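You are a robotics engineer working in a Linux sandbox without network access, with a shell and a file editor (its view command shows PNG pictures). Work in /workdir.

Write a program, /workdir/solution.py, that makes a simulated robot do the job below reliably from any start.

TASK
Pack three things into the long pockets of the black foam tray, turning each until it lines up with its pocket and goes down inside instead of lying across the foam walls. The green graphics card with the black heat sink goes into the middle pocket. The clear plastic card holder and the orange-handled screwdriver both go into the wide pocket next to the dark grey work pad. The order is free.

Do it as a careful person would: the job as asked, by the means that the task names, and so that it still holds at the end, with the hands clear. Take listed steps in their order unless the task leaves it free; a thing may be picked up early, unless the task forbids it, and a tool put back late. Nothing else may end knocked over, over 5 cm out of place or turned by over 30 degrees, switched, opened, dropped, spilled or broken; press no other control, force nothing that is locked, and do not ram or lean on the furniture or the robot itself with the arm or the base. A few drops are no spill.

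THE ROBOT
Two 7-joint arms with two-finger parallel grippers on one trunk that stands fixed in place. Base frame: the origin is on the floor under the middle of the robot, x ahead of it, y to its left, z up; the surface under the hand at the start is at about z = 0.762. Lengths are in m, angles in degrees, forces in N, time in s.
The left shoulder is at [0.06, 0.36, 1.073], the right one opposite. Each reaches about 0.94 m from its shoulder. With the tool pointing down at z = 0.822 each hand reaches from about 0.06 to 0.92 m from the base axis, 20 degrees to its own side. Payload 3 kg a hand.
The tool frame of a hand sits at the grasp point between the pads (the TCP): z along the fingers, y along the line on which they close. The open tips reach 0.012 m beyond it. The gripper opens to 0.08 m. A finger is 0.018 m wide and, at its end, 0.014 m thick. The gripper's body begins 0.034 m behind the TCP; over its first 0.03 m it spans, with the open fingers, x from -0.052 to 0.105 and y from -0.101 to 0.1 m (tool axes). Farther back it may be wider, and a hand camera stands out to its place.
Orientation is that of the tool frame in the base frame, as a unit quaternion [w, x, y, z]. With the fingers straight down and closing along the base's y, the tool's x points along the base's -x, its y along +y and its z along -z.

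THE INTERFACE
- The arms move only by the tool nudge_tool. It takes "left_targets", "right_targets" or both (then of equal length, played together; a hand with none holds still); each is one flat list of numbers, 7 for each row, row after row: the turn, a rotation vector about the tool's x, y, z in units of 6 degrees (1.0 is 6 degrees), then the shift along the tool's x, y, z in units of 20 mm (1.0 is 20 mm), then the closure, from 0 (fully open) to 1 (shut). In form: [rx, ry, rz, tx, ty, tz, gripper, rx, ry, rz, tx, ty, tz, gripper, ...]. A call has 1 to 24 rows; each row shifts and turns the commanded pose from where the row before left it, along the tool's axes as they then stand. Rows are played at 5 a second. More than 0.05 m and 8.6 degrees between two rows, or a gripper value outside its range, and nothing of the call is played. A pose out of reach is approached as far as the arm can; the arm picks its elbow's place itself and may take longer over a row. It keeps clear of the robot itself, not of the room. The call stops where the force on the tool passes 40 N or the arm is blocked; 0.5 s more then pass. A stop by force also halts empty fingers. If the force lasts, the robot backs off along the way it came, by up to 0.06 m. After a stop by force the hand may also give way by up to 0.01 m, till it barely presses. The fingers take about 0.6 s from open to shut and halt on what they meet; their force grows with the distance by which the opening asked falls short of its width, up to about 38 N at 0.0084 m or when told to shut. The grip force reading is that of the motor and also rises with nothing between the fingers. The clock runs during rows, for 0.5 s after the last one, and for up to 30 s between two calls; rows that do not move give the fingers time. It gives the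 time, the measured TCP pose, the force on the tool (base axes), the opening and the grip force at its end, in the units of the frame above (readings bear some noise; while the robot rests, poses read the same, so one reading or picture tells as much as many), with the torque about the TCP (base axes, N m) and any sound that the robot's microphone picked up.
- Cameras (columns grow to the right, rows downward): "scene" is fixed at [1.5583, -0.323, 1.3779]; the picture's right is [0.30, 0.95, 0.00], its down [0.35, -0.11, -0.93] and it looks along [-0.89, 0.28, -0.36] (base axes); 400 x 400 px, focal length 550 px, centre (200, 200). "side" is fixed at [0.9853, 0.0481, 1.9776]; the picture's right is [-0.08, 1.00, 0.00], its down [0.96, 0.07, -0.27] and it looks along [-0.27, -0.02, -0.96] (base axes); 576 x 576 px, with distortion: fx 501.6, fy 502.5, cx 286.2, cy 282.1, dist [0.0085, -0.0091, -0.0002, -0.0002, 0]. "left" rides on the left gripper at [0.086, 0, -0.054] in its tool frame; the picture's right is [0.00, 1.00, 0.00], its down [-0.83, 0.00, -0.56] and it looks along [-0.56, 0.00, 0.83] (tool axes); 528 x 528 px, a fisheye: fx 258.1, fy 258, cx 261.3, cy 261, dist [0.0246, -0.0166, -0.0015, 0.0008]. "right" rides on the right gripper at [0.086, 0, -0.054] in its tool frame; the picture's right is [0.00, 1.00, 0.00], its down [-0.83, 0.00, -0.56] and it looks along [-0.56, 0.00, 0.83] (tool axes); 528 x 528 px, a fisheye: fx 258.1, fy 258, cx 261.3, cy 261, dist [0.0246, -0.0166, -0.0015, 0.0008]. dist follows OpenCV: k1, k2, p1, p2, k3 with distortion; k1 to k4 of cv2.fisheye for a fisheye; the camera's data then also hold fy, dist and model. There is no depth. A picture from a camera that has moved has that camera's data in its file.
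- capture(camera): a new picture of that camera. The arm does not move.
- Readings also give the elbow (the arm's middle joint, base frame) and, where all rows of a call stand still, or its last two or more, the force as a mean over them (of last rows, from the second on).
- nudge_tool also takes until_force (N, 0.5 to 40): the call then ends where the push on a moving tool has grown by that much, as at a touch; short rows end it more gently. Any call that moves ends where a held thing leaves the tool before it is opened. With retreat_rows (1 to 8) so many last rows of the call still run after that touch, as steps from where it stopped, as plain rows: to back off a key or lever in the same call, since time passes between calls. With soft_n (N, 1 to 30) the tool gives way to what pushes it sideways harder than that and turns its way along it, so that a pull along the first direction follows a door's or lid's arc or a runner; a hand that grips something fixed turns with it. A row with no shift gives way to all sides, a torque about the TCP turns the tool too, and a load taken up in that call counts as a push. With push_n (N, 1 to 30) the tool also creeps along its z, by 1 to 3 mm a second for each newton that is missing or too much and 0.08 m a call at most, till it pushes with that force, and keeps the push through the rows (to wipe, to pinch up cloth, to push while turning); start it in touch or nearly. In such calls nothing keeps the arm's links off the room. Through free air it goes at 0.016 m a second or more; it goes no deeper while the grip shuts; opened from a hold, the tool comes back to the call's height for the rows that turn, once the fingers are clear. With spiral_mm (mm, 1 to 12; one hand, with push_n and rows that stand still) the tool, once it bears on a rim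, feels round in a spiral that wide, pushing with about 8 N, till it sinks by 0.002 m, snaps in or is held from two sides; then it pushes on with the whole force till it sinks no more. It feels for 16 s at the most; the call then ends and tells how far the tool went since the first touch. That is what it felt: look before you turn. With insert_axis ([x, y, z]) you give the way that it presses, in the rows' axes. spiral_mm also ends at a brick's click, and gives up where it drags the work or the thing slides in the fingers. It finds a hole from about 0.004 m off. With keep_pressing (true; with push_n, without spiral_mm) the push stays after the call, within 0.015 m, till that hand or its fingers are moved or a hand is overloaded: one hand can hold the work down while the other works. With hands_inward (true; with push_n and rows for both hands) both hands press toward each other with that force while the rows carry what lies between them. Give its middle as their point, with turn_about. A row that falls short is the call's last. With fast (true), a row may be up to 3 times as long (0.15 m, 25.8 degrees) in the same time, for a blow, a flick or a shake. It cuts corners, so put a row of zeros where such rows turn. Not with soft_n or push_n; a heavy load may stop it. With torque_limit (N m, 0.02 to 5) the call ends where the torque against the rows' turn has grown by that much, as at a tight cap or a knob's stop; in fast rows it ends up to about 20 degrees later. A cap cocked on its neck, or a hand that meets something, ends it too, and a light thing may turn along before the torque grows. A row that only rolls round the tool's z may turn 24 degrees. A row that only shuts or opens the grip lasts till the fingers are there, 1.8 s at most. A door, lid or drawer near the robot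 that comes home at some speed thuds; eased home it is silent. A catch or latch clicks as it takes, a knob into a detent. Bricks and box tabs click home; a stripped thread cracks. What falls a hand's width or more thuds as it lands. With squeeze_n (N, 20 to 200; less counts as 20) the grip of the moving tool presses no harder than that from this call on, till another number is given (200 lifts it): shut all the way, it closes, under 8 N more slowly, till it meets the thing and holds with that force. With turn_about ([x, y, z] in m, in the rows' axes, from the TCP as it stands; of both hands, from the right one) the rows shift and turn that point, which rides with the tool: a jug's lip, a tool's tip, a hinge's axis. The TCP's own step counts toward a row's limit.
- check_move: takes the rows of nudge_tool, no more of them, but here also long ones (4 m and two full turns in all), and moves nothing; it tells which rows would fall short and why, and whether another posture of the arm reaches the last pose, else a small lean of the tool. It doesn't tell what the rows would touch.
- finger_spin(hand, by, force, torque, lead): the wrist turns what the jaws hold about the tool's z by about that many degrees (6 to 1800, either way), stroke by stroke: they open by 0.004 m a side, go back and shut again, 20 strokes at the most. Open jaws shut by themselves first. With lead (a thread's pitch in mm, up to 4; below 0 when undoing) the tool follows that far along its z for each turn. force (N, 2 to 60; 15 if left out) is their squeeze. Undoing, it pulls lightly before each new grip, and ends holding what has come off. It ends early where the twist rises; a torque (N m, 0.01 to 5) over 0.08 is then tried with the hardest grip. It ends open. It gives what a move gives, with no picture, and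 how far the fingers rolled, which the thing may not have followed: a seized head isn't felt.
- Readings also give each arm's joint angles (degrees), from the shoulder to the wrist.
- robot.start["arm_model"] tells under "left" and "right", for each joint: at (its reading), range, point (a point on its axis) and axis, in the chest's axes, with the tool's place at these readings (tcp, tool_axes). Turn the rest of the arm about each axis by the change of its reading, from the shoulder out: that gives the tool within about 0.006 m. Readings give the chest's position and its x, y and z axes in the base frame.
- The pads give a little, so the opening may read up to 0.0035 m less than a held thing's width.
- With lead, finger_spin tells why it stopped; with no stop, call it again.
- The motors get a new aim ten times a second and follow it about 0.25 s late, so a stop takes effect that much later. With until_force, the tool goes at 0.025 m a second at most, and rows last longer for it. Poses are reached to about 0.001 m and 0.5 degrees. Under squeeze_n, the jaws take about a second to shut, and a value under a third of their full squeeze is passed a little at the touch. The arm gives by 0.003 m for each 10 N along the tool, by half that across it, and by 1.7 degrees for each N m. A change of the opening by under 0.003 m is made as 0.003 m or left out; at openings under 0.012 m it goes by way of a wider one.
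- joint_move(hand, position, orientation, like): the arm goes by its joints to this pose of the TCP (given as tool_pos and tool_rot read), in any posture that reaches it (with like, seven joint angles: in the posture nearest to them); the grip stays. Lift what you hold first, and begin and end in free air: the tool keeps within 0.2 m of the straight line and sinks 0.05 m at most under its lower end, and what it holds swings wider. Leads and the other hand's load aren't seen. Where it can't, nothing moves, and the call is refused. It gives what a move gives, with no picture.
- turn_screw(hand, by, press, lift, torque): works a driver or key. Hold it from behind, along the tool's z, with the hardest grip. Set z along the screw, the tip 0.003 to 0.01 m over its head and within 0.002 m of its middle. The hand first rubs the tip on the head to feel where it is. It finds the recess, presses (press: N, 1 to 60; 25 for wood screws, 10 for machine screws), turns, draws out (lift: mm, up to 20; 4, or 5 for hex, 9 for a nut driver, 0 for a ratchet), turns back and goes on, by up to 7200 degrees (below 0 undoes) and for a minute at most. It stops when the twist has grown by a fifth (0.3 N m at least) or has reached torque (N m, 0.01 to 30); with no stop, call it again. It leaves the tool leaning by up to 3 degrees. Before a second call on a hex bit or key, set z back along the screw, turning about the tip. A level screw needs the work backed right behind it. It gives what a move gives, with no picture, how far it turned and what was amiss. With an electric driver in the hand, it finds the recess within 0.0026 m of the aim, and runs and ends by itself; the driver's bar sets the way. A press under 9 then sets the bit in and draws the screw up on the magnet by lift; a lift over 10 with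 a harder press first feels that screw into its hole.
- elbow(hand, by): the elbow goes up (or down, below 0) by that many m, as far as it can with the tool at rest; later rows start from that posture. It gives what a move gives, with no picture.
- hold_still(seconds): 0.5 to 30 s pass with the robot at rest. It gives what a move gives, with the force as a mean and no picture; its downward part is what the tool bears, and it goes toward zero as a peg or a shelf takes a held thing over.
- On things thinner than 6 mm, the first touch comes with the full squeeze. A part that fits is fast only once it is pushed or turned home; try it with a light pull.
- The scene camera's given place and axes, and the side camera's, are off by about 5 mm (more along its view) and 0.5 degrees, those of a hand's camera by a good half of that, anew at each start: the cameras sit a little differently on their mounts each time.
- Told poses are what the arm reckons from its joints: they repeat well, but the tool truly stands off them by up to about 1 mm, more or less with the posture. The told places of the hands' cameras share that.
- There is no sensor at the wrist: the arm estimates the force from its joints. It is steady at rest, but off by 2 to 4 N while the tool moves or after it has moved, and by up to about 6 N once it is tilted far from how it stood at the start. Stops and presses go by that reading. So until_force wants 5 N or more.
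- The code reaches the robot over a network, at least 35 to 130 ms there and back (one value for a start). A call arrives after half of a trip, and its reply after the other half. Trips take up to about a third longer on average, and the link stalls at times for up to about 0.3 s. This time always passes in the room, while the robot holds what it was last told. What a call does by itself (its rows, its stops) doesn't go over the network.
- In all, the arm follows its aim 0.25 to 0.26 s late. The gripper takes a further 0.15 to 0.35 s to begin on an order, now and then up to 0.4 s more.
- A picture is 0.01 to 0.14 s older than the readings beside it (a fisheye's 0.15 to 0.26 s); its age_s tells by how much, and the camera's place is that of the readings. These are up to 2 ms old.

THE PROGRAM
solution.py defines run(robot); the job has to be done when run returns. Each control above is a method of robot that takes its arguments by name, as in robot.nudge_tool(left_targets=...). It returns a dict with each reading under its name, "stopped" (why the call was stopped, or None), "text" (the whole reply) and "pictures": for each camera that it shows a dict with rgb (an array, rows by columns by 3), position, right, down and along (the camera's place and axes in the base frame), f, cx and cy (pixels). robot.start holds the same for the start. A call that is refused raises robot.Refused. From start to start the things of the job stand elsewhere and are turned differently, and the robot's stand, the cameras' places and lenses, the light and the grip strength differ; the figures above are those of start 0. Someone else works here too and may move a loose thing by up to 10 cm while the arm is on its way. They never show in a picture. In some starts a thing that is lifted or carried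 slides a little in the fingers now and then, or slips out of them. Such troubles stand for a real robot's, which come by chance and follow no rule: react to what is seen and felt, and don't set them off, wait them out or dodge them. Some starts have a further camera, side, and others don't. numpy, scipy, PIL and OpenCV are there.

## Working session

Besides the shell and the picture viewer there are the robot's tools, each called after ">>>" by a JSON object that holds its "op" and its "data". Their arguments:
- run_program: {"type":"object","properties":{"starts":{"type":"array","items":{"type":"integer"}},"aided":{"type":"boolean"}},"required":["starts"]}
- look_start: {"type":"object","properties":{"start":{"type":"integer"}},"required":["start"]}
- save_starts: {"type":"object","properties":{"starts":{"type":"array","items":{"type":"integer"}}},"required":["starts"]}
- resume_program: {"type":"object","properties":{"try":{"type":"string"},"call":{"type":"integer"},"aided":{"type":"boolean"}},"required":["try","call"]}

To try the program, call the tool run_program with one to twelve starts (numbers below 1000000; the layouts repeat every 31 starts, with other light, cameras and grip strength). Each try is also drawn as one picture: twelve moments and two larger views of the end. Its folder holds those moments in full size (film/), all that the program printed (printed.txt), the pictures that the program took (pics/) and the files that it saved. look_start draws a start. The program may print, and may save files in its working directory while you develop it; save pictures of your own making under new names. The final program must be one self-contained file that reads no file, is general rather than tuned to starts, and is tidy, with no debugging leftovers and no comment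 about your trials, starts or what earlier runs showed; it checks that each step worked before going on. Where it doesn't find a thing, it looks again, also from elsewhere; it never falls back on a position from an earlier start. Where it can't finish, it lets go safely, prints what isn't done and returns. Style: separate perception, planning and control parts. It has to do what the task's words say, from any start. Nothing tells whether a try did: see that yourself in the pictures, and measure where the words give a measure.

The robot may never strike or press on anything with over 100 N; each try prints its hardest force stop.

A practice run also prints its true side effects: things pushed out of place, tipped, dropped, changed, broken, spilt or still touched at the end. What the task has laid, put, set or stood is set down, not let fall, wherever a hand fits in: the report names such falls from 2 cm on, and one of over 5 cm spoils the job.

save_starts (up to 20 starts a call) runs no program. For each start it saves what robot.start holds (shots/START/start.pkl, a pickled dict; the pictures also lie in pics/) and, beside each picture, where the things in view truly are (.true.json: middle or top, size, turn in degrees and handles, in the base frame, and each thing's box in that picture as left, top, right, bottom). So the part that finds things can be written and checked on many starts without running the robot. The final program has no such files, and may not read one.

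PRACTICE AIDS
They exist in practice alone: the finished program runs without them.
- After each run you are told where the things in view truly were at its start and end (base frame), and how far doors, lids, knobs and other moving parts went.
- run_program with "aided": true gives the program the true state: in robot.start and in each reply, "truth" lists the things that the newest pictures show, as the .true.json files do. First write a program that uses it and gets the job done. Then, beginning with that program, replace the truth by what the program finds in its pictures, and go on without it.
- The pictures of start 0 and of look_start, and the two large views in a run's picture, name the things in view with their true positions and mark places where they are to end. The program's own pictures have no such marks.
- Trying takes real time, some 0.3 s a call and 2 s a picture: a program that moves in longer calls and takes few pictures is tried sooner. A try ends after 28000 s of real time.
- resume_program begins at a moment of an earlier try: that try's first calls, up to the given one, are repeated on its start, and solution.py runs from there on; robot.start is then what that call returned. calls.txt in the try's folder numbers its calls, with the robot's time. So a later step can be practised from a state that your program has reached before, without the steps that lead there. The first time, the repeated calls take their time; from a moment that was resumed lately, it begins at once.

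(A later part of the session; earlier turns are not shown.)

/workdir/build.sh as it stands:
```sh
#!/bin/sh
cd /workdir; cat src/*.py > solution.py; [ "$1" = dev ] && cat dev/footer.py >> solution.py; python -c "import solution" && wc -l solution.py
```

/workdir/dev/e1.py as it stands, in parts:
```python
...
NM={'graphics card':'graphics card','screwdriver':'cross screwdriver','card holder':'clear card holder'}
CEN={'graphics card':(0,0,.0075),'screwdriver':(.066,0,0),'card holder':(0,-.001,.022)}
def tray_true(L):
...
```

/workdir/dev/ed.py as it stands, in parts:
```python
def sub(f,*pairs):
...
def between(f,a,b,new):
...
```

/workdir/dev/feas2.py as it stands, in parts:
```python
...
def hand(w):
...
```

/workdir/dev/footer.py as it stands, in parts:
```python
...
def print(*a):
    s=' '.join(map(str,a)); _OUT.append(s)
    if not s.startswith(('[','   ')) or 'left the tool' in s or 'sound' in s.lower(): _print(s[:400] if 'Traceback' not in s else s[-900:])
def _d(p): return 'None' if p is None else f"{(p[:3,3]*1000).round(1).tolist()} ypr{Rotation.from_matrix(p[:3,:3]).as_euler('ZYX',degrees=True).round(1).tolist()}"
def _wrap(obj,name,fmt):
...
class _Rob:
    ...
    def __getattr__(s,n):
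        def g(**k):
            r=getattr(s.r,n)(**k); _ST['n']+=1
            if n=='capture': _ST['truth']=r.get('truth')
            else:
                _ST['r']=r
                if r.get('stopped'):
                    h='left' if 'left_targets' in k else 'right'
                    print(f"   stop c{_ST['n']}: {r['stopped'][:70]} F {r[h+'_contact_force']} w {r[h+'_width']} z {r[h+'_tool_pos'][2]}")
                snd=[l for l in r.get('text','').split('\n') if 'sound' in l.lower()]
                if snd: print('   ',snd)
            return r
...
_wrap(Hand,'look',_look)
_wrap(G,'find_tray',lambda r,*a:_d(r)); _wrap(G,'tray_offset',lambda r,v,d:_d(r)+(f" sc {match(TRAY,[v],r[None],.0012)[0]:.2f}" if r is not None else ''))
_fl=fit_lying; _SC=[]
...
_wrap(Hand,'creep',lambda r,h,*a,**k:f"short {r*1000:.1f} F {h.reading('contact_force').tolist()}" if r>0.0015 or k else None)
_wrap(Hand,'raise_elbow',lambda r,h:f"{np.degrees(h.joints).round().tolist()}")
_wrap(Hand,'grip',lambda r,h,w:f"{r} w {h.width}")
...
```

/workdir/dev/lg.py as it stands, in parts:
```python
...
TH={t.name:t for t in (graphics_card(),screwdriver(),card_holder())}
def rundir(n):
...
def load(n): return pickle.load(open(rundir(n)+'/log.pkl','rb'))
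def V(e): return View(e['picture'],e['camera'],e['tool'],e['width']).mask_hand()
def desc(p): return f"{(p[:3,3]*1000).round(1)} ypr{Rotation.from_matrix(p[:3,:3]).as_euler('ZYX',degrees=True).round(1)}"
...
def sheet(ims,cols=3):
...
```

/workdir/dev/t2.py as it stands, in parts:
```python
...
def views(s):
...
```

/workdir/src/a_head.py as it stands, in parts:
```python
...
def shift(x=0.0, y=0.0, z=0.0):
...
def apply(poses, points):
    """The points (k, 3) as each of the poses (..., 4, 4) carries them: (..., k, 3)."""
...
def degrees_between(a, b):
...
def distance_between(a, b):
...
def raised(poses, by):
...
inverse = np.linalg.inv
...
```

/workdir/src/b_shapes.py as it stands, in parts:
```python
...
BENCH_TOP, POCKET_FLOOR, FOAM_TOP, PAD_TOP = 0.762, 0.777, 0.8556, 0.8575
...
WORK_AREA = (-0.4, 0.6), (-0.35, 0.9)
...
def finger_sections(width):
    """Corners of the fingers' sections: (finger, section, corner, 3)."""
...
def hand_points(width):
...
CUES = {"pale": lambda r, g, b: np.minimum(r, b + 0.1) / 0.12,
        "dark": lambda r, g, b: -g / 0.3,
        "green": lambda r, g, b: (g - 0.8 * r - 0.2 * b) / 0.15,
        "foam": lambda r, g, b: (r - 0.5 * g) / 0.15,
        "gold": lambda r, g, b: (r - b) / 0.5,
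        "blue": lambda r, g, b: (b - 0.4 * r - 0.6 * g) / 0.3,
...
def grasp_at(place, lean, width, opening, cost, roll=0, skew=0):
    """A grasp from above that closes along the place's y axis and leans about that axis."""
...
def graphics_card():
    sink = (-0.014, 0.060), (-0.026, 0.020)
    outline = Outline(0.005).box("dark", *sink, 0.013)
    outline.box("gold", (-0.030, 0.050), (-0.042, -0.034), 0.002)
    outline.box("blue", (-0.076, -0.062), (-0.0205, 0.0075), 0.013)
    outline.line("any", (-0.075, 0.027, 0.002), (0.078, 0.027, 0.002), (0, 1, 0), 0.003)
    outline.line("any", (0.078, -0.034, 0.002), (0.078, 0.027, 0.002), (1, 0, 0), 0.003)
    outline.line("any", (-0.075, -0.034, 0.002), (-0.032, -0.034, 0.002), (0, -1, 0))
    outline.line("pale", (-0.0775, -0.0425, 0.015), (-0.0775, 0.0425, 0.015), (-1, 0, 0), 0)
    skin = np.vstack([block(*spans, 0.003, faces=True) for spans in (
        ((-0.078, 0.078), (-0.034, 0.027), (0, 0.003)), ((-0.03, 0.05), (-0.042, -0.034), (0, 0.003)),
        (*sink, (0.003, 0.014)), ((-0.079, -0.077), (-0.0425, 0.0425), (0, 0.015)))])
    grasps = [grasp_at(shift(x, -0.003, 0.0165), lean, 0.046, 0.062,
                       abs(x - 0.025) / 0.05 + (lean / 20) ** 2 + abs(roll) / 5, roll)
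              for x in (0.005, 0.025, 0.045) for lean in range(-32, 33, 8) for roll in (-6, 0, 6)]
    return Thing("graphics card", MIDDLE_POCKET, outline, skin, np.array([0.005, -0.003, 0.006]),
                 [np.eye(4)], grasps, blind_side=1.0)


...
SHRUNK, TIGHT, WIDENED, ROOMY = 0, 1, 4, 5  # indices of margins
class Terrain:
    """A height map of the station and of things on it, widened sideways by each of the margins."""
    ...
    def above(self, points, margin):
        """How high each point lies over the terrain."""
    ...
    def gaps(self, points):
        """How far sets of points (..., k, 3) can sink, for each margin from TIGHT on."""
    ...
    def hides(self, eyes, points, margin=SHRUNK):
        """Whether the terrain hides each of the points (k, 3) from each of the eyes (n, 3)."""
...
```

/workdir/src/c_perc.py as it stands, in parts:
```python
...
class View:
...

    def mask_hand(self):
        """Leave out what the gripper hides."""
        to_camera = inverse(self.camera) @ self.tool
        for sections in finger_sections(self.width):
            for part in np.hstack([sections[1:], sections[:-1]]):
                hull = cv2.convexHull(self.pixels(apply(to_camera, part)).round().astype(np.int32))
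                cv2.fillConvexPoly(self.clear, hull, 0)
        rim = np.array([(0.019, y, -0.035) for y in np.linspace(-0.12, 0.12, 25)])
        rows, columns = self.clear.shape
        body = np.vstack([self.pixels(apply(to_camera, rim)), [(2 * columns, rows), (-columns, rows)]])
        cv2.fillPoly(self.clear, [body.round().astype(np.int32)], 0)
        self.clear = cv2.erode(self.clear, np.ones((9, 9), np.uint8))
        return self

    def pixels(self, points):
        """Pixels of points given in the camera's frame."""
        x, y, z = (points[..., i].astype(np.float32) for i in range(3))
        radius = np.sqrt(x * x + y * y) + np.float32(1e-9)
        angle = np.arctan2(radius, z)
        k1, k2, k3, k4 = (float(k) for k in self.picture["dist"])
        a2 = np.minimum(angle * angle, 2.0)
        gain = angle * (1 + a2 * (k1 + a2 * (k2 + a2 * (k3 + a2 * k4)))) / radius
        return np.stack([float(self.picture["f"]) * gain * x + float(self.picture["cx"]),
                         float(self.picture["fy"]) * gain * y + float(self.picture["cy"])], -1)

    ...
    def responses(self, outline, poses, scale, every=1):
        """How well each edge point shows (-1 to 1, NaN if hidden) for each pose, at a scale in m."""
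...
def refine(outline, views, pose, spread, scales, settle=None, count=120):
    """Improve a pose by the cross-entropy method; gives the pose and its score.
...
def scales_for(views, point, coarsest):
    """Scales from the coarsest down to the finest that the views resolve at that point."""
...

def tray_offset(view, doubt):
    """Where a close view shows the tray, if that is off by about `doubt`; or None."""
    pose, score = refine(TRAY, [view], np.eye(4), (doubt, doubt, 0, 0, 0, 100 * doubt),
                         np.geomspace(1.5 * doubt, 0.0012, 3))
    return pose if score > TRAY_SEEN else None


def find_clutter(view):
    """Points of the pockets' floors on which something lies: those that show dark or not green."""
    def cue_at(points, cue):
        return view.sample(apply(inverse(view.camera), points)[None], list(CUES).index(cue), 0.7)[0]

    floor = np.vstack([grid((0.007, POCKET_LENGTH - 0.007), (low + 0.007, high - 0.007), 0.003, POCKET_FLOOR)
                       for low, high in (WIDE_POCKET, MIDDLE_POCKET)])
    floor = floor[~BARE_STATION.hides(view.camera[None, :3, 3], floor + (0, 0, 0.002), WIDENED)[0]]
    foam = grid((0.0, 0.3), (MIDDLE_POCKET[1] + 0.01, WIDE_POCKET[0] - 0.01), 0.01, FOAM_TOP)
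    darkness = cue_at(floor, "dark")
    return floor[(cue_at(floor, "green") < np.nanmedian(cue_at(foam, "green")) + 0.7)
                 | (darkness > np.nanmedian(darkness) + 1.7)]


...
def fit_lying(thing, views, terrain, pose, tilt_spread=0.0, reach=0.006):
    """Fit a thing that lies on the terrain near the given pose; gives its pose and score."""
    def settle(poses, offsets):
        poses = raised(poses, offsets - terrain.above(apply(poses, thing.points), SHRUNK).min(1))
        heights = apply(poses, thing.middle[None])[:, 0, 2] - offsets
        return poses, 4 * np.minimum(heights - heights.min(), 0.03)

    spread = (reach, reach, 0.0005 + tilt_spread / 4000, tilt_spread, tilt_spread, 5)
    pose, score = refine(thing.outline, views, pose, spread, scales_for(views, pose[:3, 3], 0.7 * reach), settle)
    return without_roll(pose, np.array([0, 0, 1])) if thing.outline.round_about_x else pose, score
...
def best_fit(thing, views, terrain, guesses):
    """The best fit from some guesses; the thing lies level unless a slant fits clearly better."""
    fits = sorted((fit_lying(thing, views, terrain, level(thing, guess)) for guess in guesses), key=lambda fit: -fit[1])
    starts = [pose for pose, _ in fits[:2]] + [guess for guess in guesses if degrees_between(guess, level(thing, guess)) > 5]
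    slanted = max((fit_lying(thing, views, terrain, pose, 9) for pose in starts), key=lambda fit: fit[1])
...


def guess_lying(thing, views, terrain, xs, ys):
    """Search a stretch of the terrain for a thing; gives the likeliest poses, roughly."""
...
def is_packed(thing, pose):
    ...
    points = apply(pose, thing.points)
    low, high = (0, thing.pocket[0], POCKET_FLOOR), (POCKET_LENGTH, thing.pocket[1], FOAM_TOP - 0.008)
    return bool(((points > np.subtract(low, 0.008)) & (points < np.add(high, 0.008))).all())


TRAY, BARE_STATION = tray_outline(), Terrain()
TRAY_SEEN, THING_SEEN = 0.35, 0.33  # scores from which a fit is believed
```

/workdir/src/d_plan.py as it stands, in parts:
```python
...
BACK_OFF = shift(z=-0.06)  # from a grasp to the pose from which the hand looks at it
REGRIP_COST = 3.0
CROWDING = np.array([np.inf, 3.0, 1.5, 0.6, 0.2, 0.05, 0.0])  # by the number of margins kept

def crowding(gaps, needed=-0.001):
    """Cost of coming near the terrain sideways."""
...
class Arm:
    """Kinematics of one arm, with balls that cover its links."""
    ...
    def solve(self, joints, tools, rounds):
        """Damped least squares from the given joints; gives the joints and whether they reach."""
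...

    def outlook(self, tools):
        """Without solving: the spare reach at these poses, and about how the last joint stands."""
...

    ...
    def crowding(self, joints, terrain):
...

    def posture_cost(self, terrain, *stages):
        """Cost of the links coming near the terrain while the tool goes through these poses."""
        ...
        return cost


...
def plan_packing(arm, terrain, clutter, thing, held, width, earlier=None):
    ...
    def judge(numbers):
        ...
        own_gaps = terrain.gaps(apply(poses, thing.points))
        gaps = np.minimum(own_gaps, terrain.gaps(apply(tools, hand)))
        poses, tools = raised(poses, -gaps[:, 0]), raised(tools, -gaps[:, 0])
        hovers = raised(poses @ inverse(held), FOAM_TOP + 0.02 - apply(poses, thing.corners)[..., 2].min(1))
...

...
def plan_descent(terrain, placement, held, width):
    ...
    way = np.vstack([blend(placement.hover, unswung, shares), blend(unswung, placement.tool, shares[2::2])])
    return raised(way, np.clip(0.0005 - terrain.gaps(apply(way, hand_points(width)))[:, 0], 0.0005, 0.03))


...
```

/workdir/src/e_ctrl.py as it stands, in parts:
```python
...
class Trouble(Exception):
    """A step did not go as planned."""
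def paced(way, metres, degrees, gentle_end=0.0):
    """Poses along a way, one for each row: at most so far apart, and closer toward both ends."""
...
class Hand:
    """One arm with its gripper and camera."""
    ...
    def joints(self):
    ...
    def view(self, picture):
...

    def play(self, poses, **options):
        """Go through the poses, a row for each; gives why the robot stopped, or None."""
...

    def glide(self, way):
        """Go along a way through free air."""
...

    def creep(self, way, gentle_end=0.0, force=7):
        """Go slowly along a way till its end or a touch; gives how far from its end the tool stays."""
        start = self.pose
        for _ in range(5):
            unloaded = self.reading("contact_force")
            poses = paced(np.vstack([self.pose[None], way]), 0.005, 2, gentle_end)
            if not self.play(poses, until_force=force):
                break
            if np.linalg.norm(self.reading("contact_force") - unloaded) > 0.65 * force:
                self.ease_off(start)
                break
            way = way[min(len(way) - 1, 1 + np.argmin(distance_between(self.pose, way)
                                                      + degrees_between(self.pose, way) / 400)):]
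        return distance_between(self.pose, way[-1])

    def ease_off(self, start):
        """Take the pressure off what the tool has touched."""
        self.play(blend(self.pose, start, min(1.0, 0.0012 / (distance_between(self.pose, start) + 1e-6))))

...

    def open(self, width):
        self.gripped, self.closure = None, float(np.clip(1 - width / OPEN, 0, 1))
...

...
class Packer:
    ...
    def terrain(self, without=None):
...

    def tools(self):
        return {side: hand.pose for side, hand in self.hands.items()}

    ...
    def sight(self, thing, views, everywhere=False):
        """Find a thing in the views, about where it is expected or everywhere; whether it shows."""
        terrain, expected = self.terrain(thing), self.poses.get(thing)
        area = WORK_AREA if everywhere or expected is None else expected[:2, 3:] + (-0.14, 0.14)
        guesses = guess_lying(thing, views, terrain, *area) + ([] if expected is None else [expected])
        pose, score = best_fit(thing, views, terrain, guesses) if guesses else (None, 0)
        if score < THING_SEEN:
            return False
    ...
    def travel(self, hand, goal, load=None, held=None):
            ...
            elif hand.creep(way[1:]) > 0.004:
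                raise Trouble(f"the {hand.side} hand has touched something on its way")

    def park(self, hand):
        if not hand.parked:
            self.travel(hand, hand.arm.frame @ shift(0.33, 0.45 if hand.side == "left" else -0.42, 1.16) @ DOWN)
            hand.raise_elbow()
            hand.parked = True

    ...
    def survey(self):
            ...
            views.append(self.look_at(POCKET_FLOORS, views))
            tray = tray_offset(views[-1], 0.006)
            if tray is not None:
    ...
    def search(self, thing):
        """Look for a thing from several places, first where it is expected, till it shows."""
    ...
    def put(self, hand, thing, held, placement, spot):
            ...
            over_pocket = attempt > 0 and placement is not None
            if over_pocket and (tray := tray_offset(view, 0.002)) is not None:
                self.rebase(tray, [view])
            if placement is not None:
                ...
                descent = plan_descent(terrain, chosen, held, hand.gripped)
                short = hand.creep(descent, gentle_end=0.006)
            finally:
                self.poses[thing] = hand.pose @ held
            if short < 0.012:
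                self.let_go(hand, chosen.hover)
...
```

View /workdir/runs/008_start8/film.png

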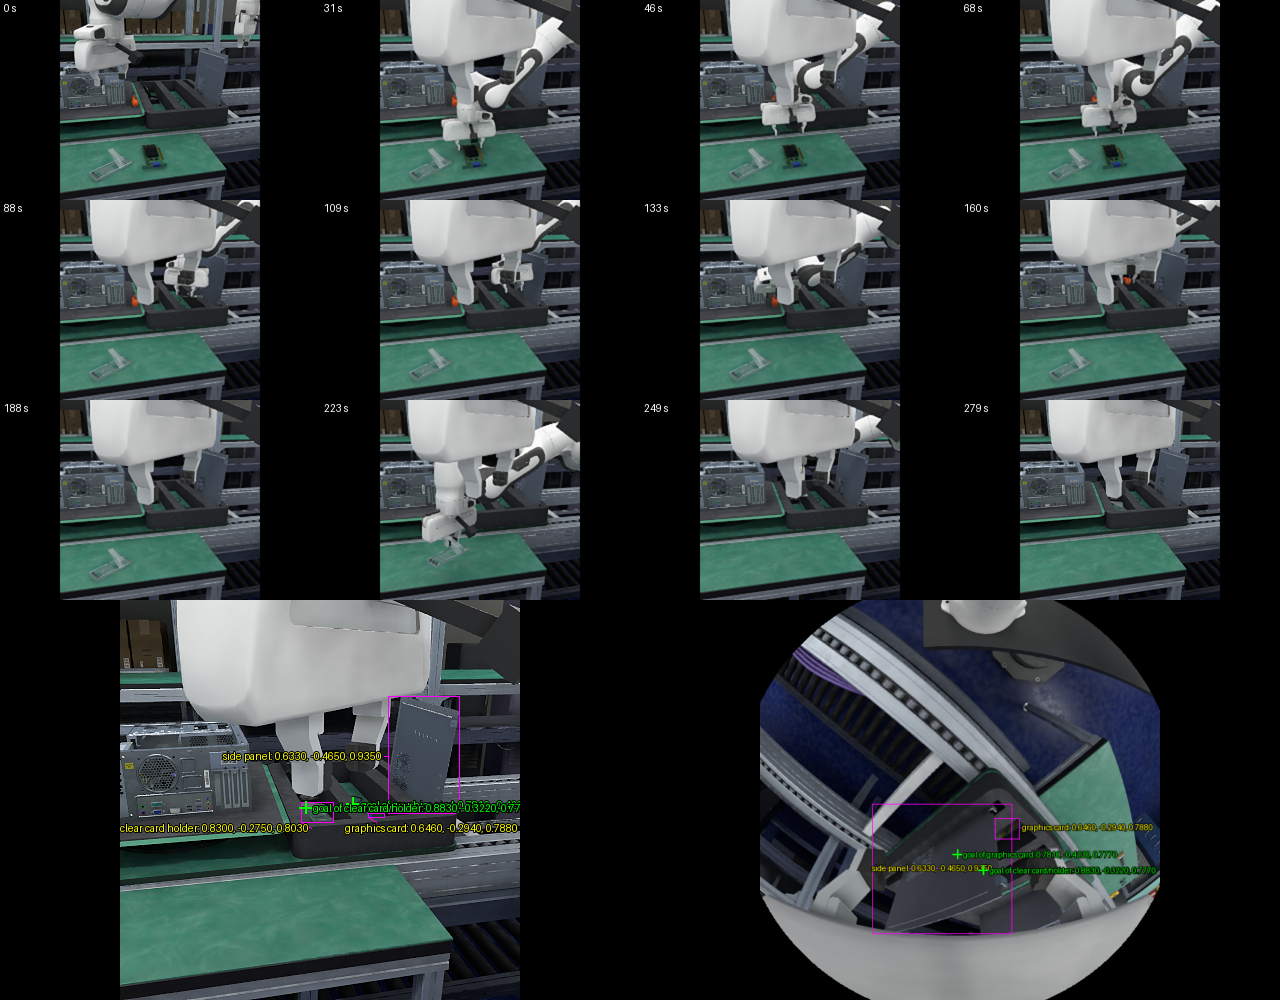

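```bash
cd /workdir/dev; cat > k1.py <<'E'
from lg import *
import re
st=pickle.load(open('/workdir/shots/6/start.pkl','rb'))
arm=Arm(st,'right'); print(np.degrees(arm.limits).T)
def panel_dist(arm,q):
    links=arm.links(q[None])[:,arm.ball_links]; m=((links[...,:3,:3]@arm.ball_middles[...,None])[...,0]+links[...,:3,3])[0]
    r=-arm.ball_skins[:,0,2]
    lo,hi=np.array([0.015,-0.30,0.7]),np.array([0.375,-0.26,1.095])
    d=np.linalg.norm(np.maximum(0,np.maximum(lo-m,m-hi)),axis=1)-r
    return d,m
for run,i,z in (('8.6',19,.8749),('8.11',19,.86),('8.8',7,.835),('8.4',5,.833),('8.6',3,.8319)):
    L=load(run); e=L[i]; arm=Arm(pickle.load(open(f'/workdir/shots/{run[2:]}/start.pkl','rb')),'right'); arm.frame=e['frame']
    line=[l for l in open(rundir(run)+'/trace.txt') if f'look: #{i} ' in l][0]
    q=np.radians(eval(re.search(r'q (\[.*?\])',line).group(1)))
    t=e['tool'].copy(); t[2,3]=z
    q1,ok=arm.solve(q[None],t[None],20); d,m=panel_dist(arm,q1[0]); print(run,np.degrees(q1[0]).round(),ok,(d*1000).round(),m[d.argmin()])
    for q3 in (30,15,0,-15,-30):
        q=q1.copy()
        for k in range(30):
            q[0,2]+=np.clip(np.radians(q3)-q[0,2],-.1,.1); q,ok=arm.solve(q,t[None],6)
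        d,m=panel_dist(arm,q[0]); print('    ',np.degrees(q[0]).round(),ok,round(d.min()*1000),d.argmin())
E
python k1.py; grep -h "stop c" ../runs/008_start8/trace.txt | head -0; grep -B3 -A6 "stop c70" ../runs/008_start8/trace.txt | cut -c1-200
```

```text
[[-164.  -99. -164.   28. -164.  -33. -209.]
 [ 164.   99.  164.  174.  164.  179.  119.]]
8.6 [-18.  64.  46.  65. -47.  58. -16.] [ True] [195. 132. 130.  61.  -4. -17.  19.  61. 102.  82. 129. 164. 171. 181.] [ 0.04 -0.26  1.13]
     [-10.  58.  30.  67. -30.  53. -22.] [ True] 1 5
     [ -1.  55.  15.  67. -14.  50. -29.] [ True] 18 5
     [  9.  54.   0.  68.   2.  49. -36.] [ True] 26 4
     [ 18.  55. -14.  67.  16.  50. -42.] [ True] 34 4
     [ 20.  55. -16.  67.  18.  50. -43.] [ True] 36 4
8.11 [-18.  69.  47.  55. -44.  73. -25.] [ True] [137.  80.  79.  23. -17.   1.  66. 108. 147. 119. 164. 202. 204. 206.] [ 0.09 -0.28  1.14]
     [-10.  63.  30.  56. -27.  69. -30.] [ True] 0 4
     [ -3.  60.  15.  57. -12.  67. -35.] [ True] 11 4
     [  6.  59.   0.  57.   2.  66. -41.] [ True] 19 4
     [ 14.  60. -15.  57.  16.  67. -46.] [ True] 26 4
     [ 19.  62. -25.  56.  26.  69. -50.] [ True] 32 4
8.8 [ -28.   35.   37.  114.  -17.   49. -119.] [ True] [304. 231. 237. 147.  70.  44.  45.  32.  32.  -3.  41.  81.  80.  80.] [ 0.05 -0.21  1.05]
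     [ -21.   33.   30.  114.  -11.   48. -123.] [ True] 0 9
     [  -7.   30.   15.  114.    0.   48. -131.] [ True] 6 9
     [   8.   29.    0.  114.   10.   48. -138.] [ True] 13 9
     [  22.   30.  -15.  114.   20.   50. -144.] [ True] 21 9
     [  34.   32.  -27.  113.   28.   52. -149.] [ True] 27 9
8.4 [ -29.   36.   38.  114.  -15.   49. -123.] [ True] [304. 233. 236. 146.  69.  42.  42.  27.  29.  -8.  36.  74.  74.  75.] [ 0.05 -0.21  1.05]
     [ -22.   33.   30.  115.   -8.   48. -128.] [ True] -5 9
     [  -7.   30.   15.  115.    3.   48. -136.] [ True] 3 9
     [   7.   29.    0.  114.   13.   49. -142.] [ True] 10 9
     [  22.   30.  -15.  114.   23.   51. -149.] [ True] 17 9
     [  32.   32.  -26.  113.   30.   53. -153.] [ True] 23 9
8.6 [ -28.   45.   42.  102.  -20.   57. -117.] [ True] [299. 229. 224. 140.  61.  25.  21.   4.  19.  -9.  35.  75.  75.  75.] [ 0.07 -0.21  1.04]
     [ -18.   40.   30.  102.   -8.   55. -123.] [ True] -5 9
     [  -4.   37.   15.  102.    4.   55. -131.] [ True] 2 9
     [   9.   36.    0.  102.   15.   56. -138.] [ True] 9 9
     [  22.   37.  -15.  101.   25.   58. -144.] [ True] 17 9
     [  29.   39.  -22.  101.   30.   60. -147.] [ True] 21 9
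[162s c68] check_held: screwdriver change [0.4, -0.0, -0.1] ypr[-0.7, -1.3, 0.3] [0.59, 0.55, 0.55] w 0.0307 (0.2)
[162s c68] tray_offset: [0.7, 2.6, 0.0] ypr[0.5, 0.0, 0.0] sc 0.50 (0.0)
[163s c69] plan_descent: cost 0.8 thing [75.2, -0.5, 812.5] ypr[-0.7, 10.0, -0.3] tool [31.0, 0.0, 823.6] ypr[-178.7, 6.1, 0.1] swing 2 (0.0)
   stop c70: stopped in row 24 (right hand): the force on the tool passed its limit F [-0.1, -0.4, -2.2] w 0.0307 z 0.8241
   stop c71: stopped in row 4 (right hand): the force on the tool changed by as muc F [-0.7, -1.1, -2.2] w 0.0307 z 0.8253
   stop c72: stopped in row 2 (right hand): the force on the tool passed its limit  F [1.4, 3.3, -2.1] w 0.0307 z 0.8254
[172s c73] creep: short 3.4 F [0.6, -1.1, -3.7] (0.0)
[178s c75] creep: short 1.2 F [-0.2, -0.3, -2.2] (0.0)
[180s c77] look: #13 right tool [29.7, 2.1, 922.3] ypr[-179.2, 6.7, -0.7] q [-18.0, 41.0, 44.0, 95.0, -41.0, 56.0, -94.0] (0.0)
[180s c77] sight: screwdriver True [63.3, 6.3, 792.6] ypr[9.8, 2.5, -0.0] [0.84, 0.84, 0.39, 0.78, 0.14, 0.84, 0.82, 0.86, 0.86, 0.84] (0.4)
```

```bash
cd /workdir/dev; cat > g1.py <<'E'
from lg import *
from e1 import tray_true
ims=[]
for r,i in (('8.11',7),('8.6',19),('8.8',7),('7.7',7),('7.5',17),('7.3',9)):
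    L=load(r); e=L[i]; v=V(e)
    p,sc=refine(TRAY,[v],np.eye(4),(.002,.002,0,0,0,.2),np.geomspace(.003,.0012,3)); print(r,desc(p),round(sc,2),'true',desc(e['frame']@tray_true(L)))
    im=cv2.resize(e['picture']['rgb'],None,fx=1.1,fy=1.1); im=(255*(im/255)**.6).astype(np.uint8)
    resp=v.responses(TRAY,p[None],.0012)[0]
    for u,s in zip(v.pixels(apply(inverse(v.camera)@p,TRAY.points)),resp):
        if np.isfinite(s): cv2.circle(im,(int((u[0]+.5)*1.1),int((u[1]+.5)*1.1)),2,(0,255,0) if s>.4 else (255,255,0) if s>.1 else (255,0,0),-1)
    ims.append(im[:480])
sheet(ims)
print([t for t in L[0]['truth'] if t['name']=='side panel'])
E
python g1.py; grep -l "side panel" ../shots/0/pics/*.true.json | head -1 | xargs python -c "
import json,sys
d=json.load(open(sys.argv[1])); d=d if isinstance(d,list) else d.get('things',d)
print([t for t in d if t['name']=='side panel'])"
```

```text
8.11 [0.2 2.  0. ] ypr[-0.  0.  0.] 0.31 true [1.5 0.6 0. ] ypr[0.1 0.  0. ]
8.6 [ 1.3 -1.1  0. ] ypr[-0.1  0.   0. ] 0.32 true [-1.2  2.7  0. ] ypr[-0.5  0.   0. ]
8.8 [0.3 3.4 0. ] ypr[-0.1  0.   0. ] 0.26 true [1.3 0.9 0. ] ypr[0.1 0.  0. ]
7.7 [-7.5  4.5  0. ] ypr[0.5 0.  0. ] 0.42 true [-0.8  3.   0. ] ypr[0.8 0.  0. ]
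7.5 [ 1. -5.  0.] ypr[-0.1  0.   0. ] 0.37 true [-4.3 -4.5  0. ] ypr[-0.2  0.   0. ]
7.3 [5.5 0.6 0. ] ypr[0.1 0.  0. ] 0.56 true [-1.2 -1.3  0. ] ypr[0.4 0.  0. ]
[{'name': 'side panel', 'centre': [0.634, -0.393, 0.935], 'size': [0.315, 0.353, 0.018], 'yaw': 45.0, 'tilt': 95, 'foot_top_z': [0.777, 1.092]}]
[{'name': 'side panel', 'centre': [0.827, -0.28, 0.935], 'size': [0.315, 0.353, 0.018], 'yaw': 90.0, 'tilt': 95, 'foot_top_z': [0.777, 1.092], 'box': [-32, 247, 106, 426]}]
```

View /workdir/dev/m.png

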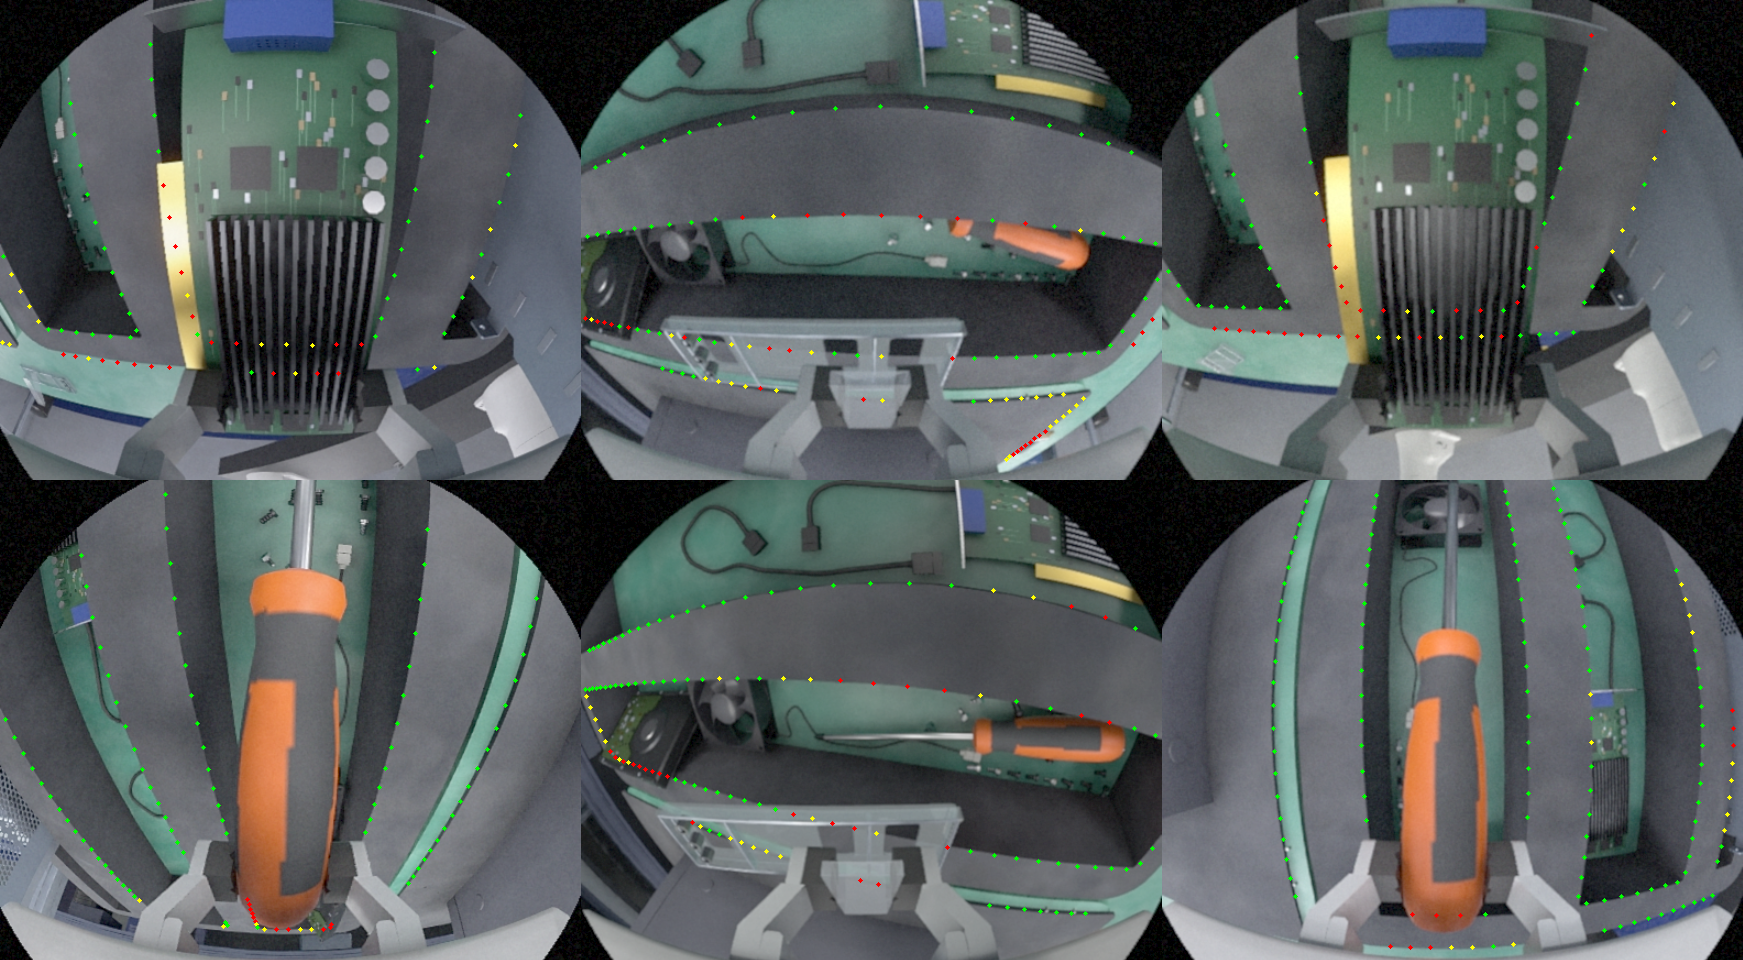

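```bash
cd /workdir/dev; python - <<'E'
from ed import *
# ---- shapes
sub('src/b_shapes.py',
('''    grasps = [grasp_at(shift(x, -0.003, 0.0165), lean, 0.046, 0.062,
''','''    grasps = [grasp_at(shift(x, -0.003, 0.0172 + abs(lean) * 1e-4), lean, 0.046, 0.062,
'''))
# ---- perception
between('src/c_perc.py','    def mask_hand(self):','    def pixels(self, points):','''    def mask(self, points):
        """Leave out what a solid with these corners (tool frame) hides."""
        pixels = self.pixels(apply(inverse(self.camera) @ self.tool, points))
        hull = cv2.convexHull(pixels.round().astype(np.int32))
        cv2.fillConvexPoly(self.clear, hull, 0)
        cv2.polylines(self.clear, [hull], True, 0, 9)
        self.blurred.clear()

    def mask_hand(self):
        """Leave out what the gripper hides."""
        rim = np.array([(0.019, y, -0.035) for y in np.linspace(-0.12, 0.12, 25)])
        rows, columns = self.clear.shape
        body = np.vstack([self.pixels(apply(inverse(self.camera) @ self.tool, rim)),
                          [(2 * columns, rows), (-columns, rows)]])
        cv2.fillPoly(self.clear, [body.round().astype(np.int32)], 0)
        self.clear = cv2.erode(self.clear, np.ones((9, 9), np.uint8))
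        for sections in finger_sections(self.width):
            for part in np.hstack([sections[1:], sections[:-1]]):
                self.mask(part)
        return self

''')
between('src/c_perc.py','def tray_offset(view, doubt):','def find_clutter','''def tray_offset(view, along, across):
    """Where a close view shows the tray, if it is off by about so much along and across; or None."""
    pose, score = refine(TRAY, [view], np.eye(4), (along, across, 0, 0, 0, 100 * along),
                         np.geomspace(1.5 * across, 0.0012, 3))
    return pose if score > TRAY_SEEN else None


''')
sub('src/c_perc.py',
('''        poses = raised(poses, offsets - terrain.above(apply(poses, thing.points), SHRUNK).min(1))
        heights = apply(poses, thing.middle[None])[:, 0, 2] - offsets
        return poses, 4 * np.minimum(heights - heights.min(), 0.03)

    spread = (reach, reach, 0.0005 + tilt_spread / 4000, tilt_spread, tilt_spread, 5)
''','''        poses = raised(poses, abs(offsets) - terrain.above(apply(poses, thing.points), SHRUNK).min(1))
        heights = apply(poses, thing.middle[None])[:, 0, 2]
        return poses, 4 * np.minimum(heights - heights.min(), 0.03)

    spread = (reach, reach, tilt_spread / 4000, tilt_spread, tilt_spread, 5)
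'''),
('(0, thing.pocket[0], POCKET_FLOOR), (POCKET','(0, thing.pocket[0], 0), (POCKET'))
# ---- planning
sub('src/d_plan.py',
('''    def outlook(self, tools):''','''    def swivel(self, joints):
        """By how many degrees the elbow is swung aside from its highest place."""
        links = self.links(joints[None])[0]
        elbow, wrist = (apply(links[i], self.pivots[i:i + 1])[0] - self.shoulder for i in (3, 4))
        normal, level = np.cross(wrist, elbow), np.cross(wrist, (0, 0, 1))
        return np.degrees(np.arccos(min(1, normal @ level / np.linalg.norm(normal) / np.linalg.norm(level))))

    def outlook(self, tools):'''),
('''    def posture_cost(self, terrain, *stages):''','''    def can_follow(self, joints, way, terrain):
        """Whether the links stay clear of the terrain as the tool goes this way from these joints."""
        return np.isfinite(self.crowding(self.solve(np.tile(joints, (len(way), 1)), way, 10)[0], terrain)).all()

    def posture_cost(self, terrain, *stages):'''),
('''        gaps = np.minimum(own_gaps, terrain.gaps(apply(tools, hand)))
''','''        gaps = np.minimum(own_gaps, terrain.gaps(apply(tools, hand)) - HAND_GAP)
'''),
('''np.clip(0.0005 - terrain.gaps(apply(way, hand_points(width)))[:, 0], 0.0005, 0.03))''','''np.clip(HAND_GAP - terrain.gaps(apply(way, hand_points(width)))[:, 0], 0.0005, 0.03))'''),
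('REGRIP_COST = 3.0\n','HAND_GAP = 0.0025  # left between the gripper and the foam when a thing is let go\nREGRIP_COST = 3.0\n'))
# ---- control
between('src/e_ctrl.py','    def creep(self, way','    def open(self, width):','''    def creep(self, way, gentle_end=0.0, force=7):
        """Go slowly along a way till its end or a touch; gives how far from its end the tool stays.

        A stop well short of the end is tried once more, since the force reading is a rough one."""
        for _ in range(2):
            stopped = self.play(paced(np.vstack([self.pose[None], way]), 0.005, 2, gentle_end), until_force=force)
            if not stopped or "blocked" in stopped or distance_between(self.pose, way[-1]) < 0.012:
                break
            passed = np.argmin(distance_between(self.pose, way) + degrees_between(self.pose, way) / 400)
            way = way[min(len(way) - 1, passed + 1):]
        return distance_between(self.pose, way[-1])

    def raise_elbow(self):
        """Undo the sideways drift of the elbow that long moves of the tool bring about."""
        if self.arm.swivel(self.joints) > 12:
            self.take(self.robot.elbow, hand=self.side, by=0.2)

''')
between('src/e_ctrl.py','    def play(self, poses','    def glide(self, way):','''    def take(self, control, **arguments):
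        """Use one of the robot's controls and keep its readings; gives why it stopped, or None."""
        try:
            self.readings.update(control(**arguments))
        except self.robot.Refused as refusal:
            raise Trouble(f"a move was refused: {refusal}") from refusal
        if self.gripped and self.width < self.gripped / 3:
            self.gripped = None
            raise Trouble("it has left the fingers")
        return self.readings["stopped"]

    def play(self, poses, **options):
        """Go through the poses, a row for each; gives why the robot stopped, or None."""
        self.parked = False
        for first in range(0, len(poses), 24):
            chain = np.vstack([self.pose[None], poses[first:first + 24]])
            moves = inverse(chain[:-1]) @ chain[1:]
            turns = np.degrees(Rotation.from_matrix(moves[:, :3, :3]).as_rotvec())
            rows = np.c_[turns / 6, moves[:, :3, 3] / 0.02, np.full(len(moves), self.closure)]
            options[f"{self.side}_targets"] = rows.ravel().tolist()
            stopped = self.take(self.robot.nudge_tool, **options)
            if stopped:
                return stopped
        return None

''')
sub('src/e_ctrl.py',
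('''                raise Trouble(f"the {hand.side} hand has touched something on its way")
''','''                raise Trouble(f"the {hand.side} hand has touched something on its way")
        hand.raise_elbow()
'''),
('''            hand.raise_elbow()
            hand.parked = True''','''            hand.parked = True'''),
('tray_offset(views[-1], 0.006)','tray_offset(views[-1], 0.006, 0.006)'),
('''            if over_pocket and (tray := tray_offset(view, 0.002)) is not None:
''','''            view.mask(apply(held, thing.points))
            if over_pocket and (tray := tray_offset(view, 0.0, 0.002)) is not None:
'''),
('''                short = hand.creep(descent, gentle_end=0.006)
''','''                if not hand.arm.can_follow(hand.joints, descent[::6], terrain):
                    raise Trouble("the arm would touch something")
                short = hand.creep(descent, gentle_end=0.006)
'''),
('''        terrain, expected = self.terrain(thing), self.poses.get(thing)
''','''        terrain, expected = self.terrain_under(thing), self.poses.get(thing)
'''),
('''        guesses = guess_lying(thing, views, terrain, *area) + ([] if expected is None else [expected])
        pose, score = best_fit(thing, views, terrain, guesses) if guesses else (None, 0)
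''','''        pose, score = best_fit(thing, views, terrain, guess_lying(thing, views, terrain, *area))
        if expected is not None:
            near = best_fit(thing, views, terrain, [expected])
            if near[1] > max(THING_SEEN, score - 0.1):
                pose, score = near
'''),
('''    def tools(self):''','''    def terrain_under(self, thing):
        """The terrain with those things that were laid down before this one."""
        return Terrain(itertools.takewhile(lambda lying: lying[0] is not thing, self.poses.items()))

    def tools(self):'''),
('''                self.poses[thing] = hand.pose @ held
''','''                del self.poses[thing]
                self.poses[thing] = hand.pose @ held
'''))
sub('src/c_perc.py',('''    fits = sorted((fit_lying(''','''    if not guesses:
        return None, 0.0
    fits = sorted((fit_lying('''))
sub('dev/footer.py',("lambda r,v,d:_d(r)","lambda r,v,*d:_d(r)"),
("_wrap(Hand,'raise_elbow',lambda r,h:f\"{np.degrees(h.joints).round().tolist()}\")",
'''_re=Hand.raise_elbow; _pr=plan_route
def plan_route(arm,joints,*a):
    r=_pr(arm,joints,*a); q=joints[None]
    if r:
        for way,_ in r:
            for t in way[1:]: q,_=arm.solve(q,t[None],4)
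    _ST['pq']=q[0]; return r
def _raise(h):
    q=h.joints; t=_ST['r']['time_s']; p=h.pose; _re(h)
    if abs(h.joints-q).max()>0 or abs(_ST['pq']-q).max()>.15: print(f"[{t:.0f}s] elbow {h.side} pred {np.degrees(_ST['pq']).round().tolist()} real {np.degrees(q).round().tolist()} sw {h.arm.swivel(q):.0f} -> {np.degrees(h.joints).round().tolist()} sw {h.arm.swivel(h.joints):.0f} dt {_ST['r']['time_s']-t:.1f} moved {distance_between(p,h.pose)*1000:.1f}")
Hand.raise_elbow=_raise'''),
("r['stopped'][:70]","r['stopped'][8:80]"),
("h='left' if 'left_targets' in k else 'right'","h=k.get('hand','left' if 'left_targets' in k else 'right')"),
("'left the tool' in s or","'left the tool' in s or 'blocked' in s or 'its limit' in s or"))
E
cd ..; ./build.sh dev
cat > dev/v1.py <<'E'
# collect true and false fits
from lg import *
from e1 import NM,CEN
out=[]
for r in sys.argv[2:]:
    L=load(r)
    for i,e in enumerate(L):
        if e['gripped']: continue
        v=V(e)
        for n,th in TH.items():
            ter=Terrain([(TH[k],p) for k,p in e['poses'].items() if k!=n and not(n=='screwdriver' and k=='card holder')])
            t=[t for t in e['truth'] if t['name']==NM[n]]
            tc=apply(e['frame'],np.array([t[0]['centre']]))[0] if t else np.zeros(3)
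            for g in guess_lying(th,[v],ter,*WORK_AREA)[:4]:
                p,sc=best_fit(th,[v],ter,[g])
                out.append((r,i,n,p,sc,np.linalg.norm((apply(p,np.array([CEN[n]]))[0]-tc)[:2])))
pickle.dump(out,open(sys.argv[1],'wb'))
E
cd dev; (OMP_NUM_THREADS=1 python v1.py va.pkl 7.2 7.3 7.5 7.7 8.0 8.4 & OMP_NUM_THREADS=1 python v1.py vb.pkl 8.6 8.8 8.9 8.10 8.11 8.12; wait); ls -la va.pkl vb.pkl
```

```text
1501 solution.py
-rw-r--r-- 1 agent agent 211457 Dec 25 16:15 va.pkl
-rw-r--r-- 1 agent agent 236588 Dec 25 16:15 vb.pkl
```

```bash
cd /workdir/dev; cat > v2.py <<'E'
from lg import *
D=pickle.load(open('va.pkl','rb'))+pickle.load(open('vb.pkl','rb'))
rows=[]; cur=None
for r,i,n,p,sc,d in D:
    if cur!=(r,i):
        if cur is None or cur[0]!=r: L=load(r)
        v=V(L[i]); cur=(r,i)
    th=TH[n]; s=scales_for([v],p[:3,3],.004)
    rows.append(dict(r=r,i=i,n=n,p=p,sc=sc,d=d,rng=np.linalg.norm(v.camera[:3,3]-p[:3,3]),resp=v.responses(th.outline,p[None],s[-1])[0],
      off=np.array([v.responses(th.outline,(p@shift(*o))[None],s[-1])[0] for o in ((.005,.005,0),(-.005,.005,0),(.005,-.005,0),(-.005,-.005,0))])))
pickle.dump(rows,open('rows.pkl','wb'))
E
python v2.py; cat > v3.py <<'E'
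from lg import *
rows=pickle.load(open('rows.pkl','rb'))
def den(x): return max(np.isfinite(x).sum(),.85*len(x))
def m_mean(w,o): return w['sc']
def m_sign(w,o): x=w['resp']; return np.nansum(np.clip(x/.25,-1,1))/den(x)
def m_frac(w,o): x=w['resp']; return np.nansum(x>.2)/den(x)
def m_low(w,o):
    x=np.sort(np.nan_to_num(w['resp'])); return x[int(.1*len(x)):int(.6*len(x))].mean()
def m_peak(w,o): return w['sc']-np.nanmean(w['off'])
def m_cue(w,o):
    x=np.nan_to_num(w['resp']); return min(x[o.cues==c].mean() for c in np.unique(o.cues) if list(CUES)[c] not in('any',) and (o.cues==c).sum()>(10 if len(np.unique(o.cues))<3 else 17))
def m_dir(w,o):
    x=np.nan_to_num(w['resp']); k=np.argmax(np.c_[o.normals[:,:2],-o.normals[:,:2]],1)
    return min(x[k==j].mean() for j in range(4))
for n,th in TH.items():
    R=[w for w in rows if w['n']==n]
    best={}
    for w in R:
        if w['d']<.012 and w['sc']>best.get((w['r'],w['i']),{'sc':0})['sc']: best[w['r'],w['i']]=w
    T=[w for w in best.values() if w['rng']<.35]; F=[w for w in R if w['d']>.06]
    print(n,len(T),len(F))
    for m in (m_mean,m_sign,m_frac,m_low,m_peak,m_cue,m_dir):
        t=np.array([m(w,th.outline) for w in T]); f=np.array([m(w,th.outline) for w in F])
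        print('  ',m.__name__.ljust(7),'true',np.percentile(t,[0,3,10,25,50]),'false',np.percentile(f,[50,90,97,99,100]),'missed at f99',(t<np.percentile(f,99)).sum())
E
python v3.py
```

```text
graphics card 88 509
   m_mean  true [0.32 0.38 0.51 0.54 0.58] false [0.31 0.4  0.43 0.46 0.48] missed at f99 4
   m_sign  true [0.37 0.43 0.66 0.76 0.81] false [0.39 0.5  0.58 0.62 0.68] missed at f99 4
   m_frac  true [0.46 0.53 0.71 0.78 0.84] false [0.46 0.56 0.61 0.64 0.71] missed at f99 4
   m_low   true [0.05 0.13 0.29 0.4  0.48] false [0.03 0.13 0.18 0.21 0.25] missed at f99 5
   m_peak  true [0.28 0.35 0.41 0.45 0.51] false [0.23 0.39 0.44 0.46 0.48] missed at f99 23
   m_cue   true [-0.08 -0.    0.17  0.29  0.4 ] false [-0.    0.03  0.1   0.14  0.3 ] missed at f99 9
   m_dir   true [-0.05  0.04  0.27  0.34  0.4 ] false [0.01 0.15 0.21 0.23 0.27] missed at f99 5
screwdriver 101 379
   m_mean  true [0.39 0.46 0.56 0.69 0.73] false [0.21 0.42 0.51 0.54 0.63] missed at f99 10
   m_sign  true [0.43 0.58 0.74 0.81 0.89] false [0.29 0.51 0.55 0.66 0.77] missed at f99 7
   m_frac  true [0.43 0.57 0.7  0.83 0.88] false [0.29 0.59 0.63 0.67 0.78] missed at f99 7
   m_low   true [0.   0.18 0.37 0.63 0.68] false [0.   0.15 0.22 0.27 0.53] missed at f99 7
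   m_peak  true [-0.1   0.2   0.34  0.54  0.63] false [0.07 0.35 0.54 0.59 0.6 ] missed at f99 35
   m_cue   true [0.39 0.44 0.59 0.73 0.79] false [0.   0.55 0.62 0.64 0.7 ] missed at f99 13
   m_dir   true [-0.    0.    0.15  0.36  0.45] false [0.   0.01 0.25 0.31 0.36] missed at f99 24
card holder 99 372
   m_mean  true [0.44 0.57 0.66 0.72 0.76] false [0.32 0.44 0.58 0.62 0.64] missed at f99 7
   m_sign  true [0.56 0.72 0.81 0.87 0.91] false [0.46 0.59 0.73 0.79 0.84] missed at f99 8
   m_frac  true [0.58 0.74 0.84 0.9  0.93] false [0.54 0.67 0.78 0.82 0.85] missed at f99 7
   m_low   true [0.09 0.28 0.6  0.71 0.76] false [0.08 0.23 0.4  0.45 0.49] missed at f99 6
   m_peak  true [0.36 0.4  0.44 0.51 0.63] false [0.24 0.39 0.43 0.47 0.5 ] missed at f99 18
   m_cue   true [0.37 0.48 0.65 0.72 0.76] false [0.3  0.43 0.54 0.58 0.6 ] missed at f99 7
   m_dir   true [0.23 0.33 0.47 0.58 0.67] false [0.09 0.25 0.34 0.43 0.46] missed at f99 7
```

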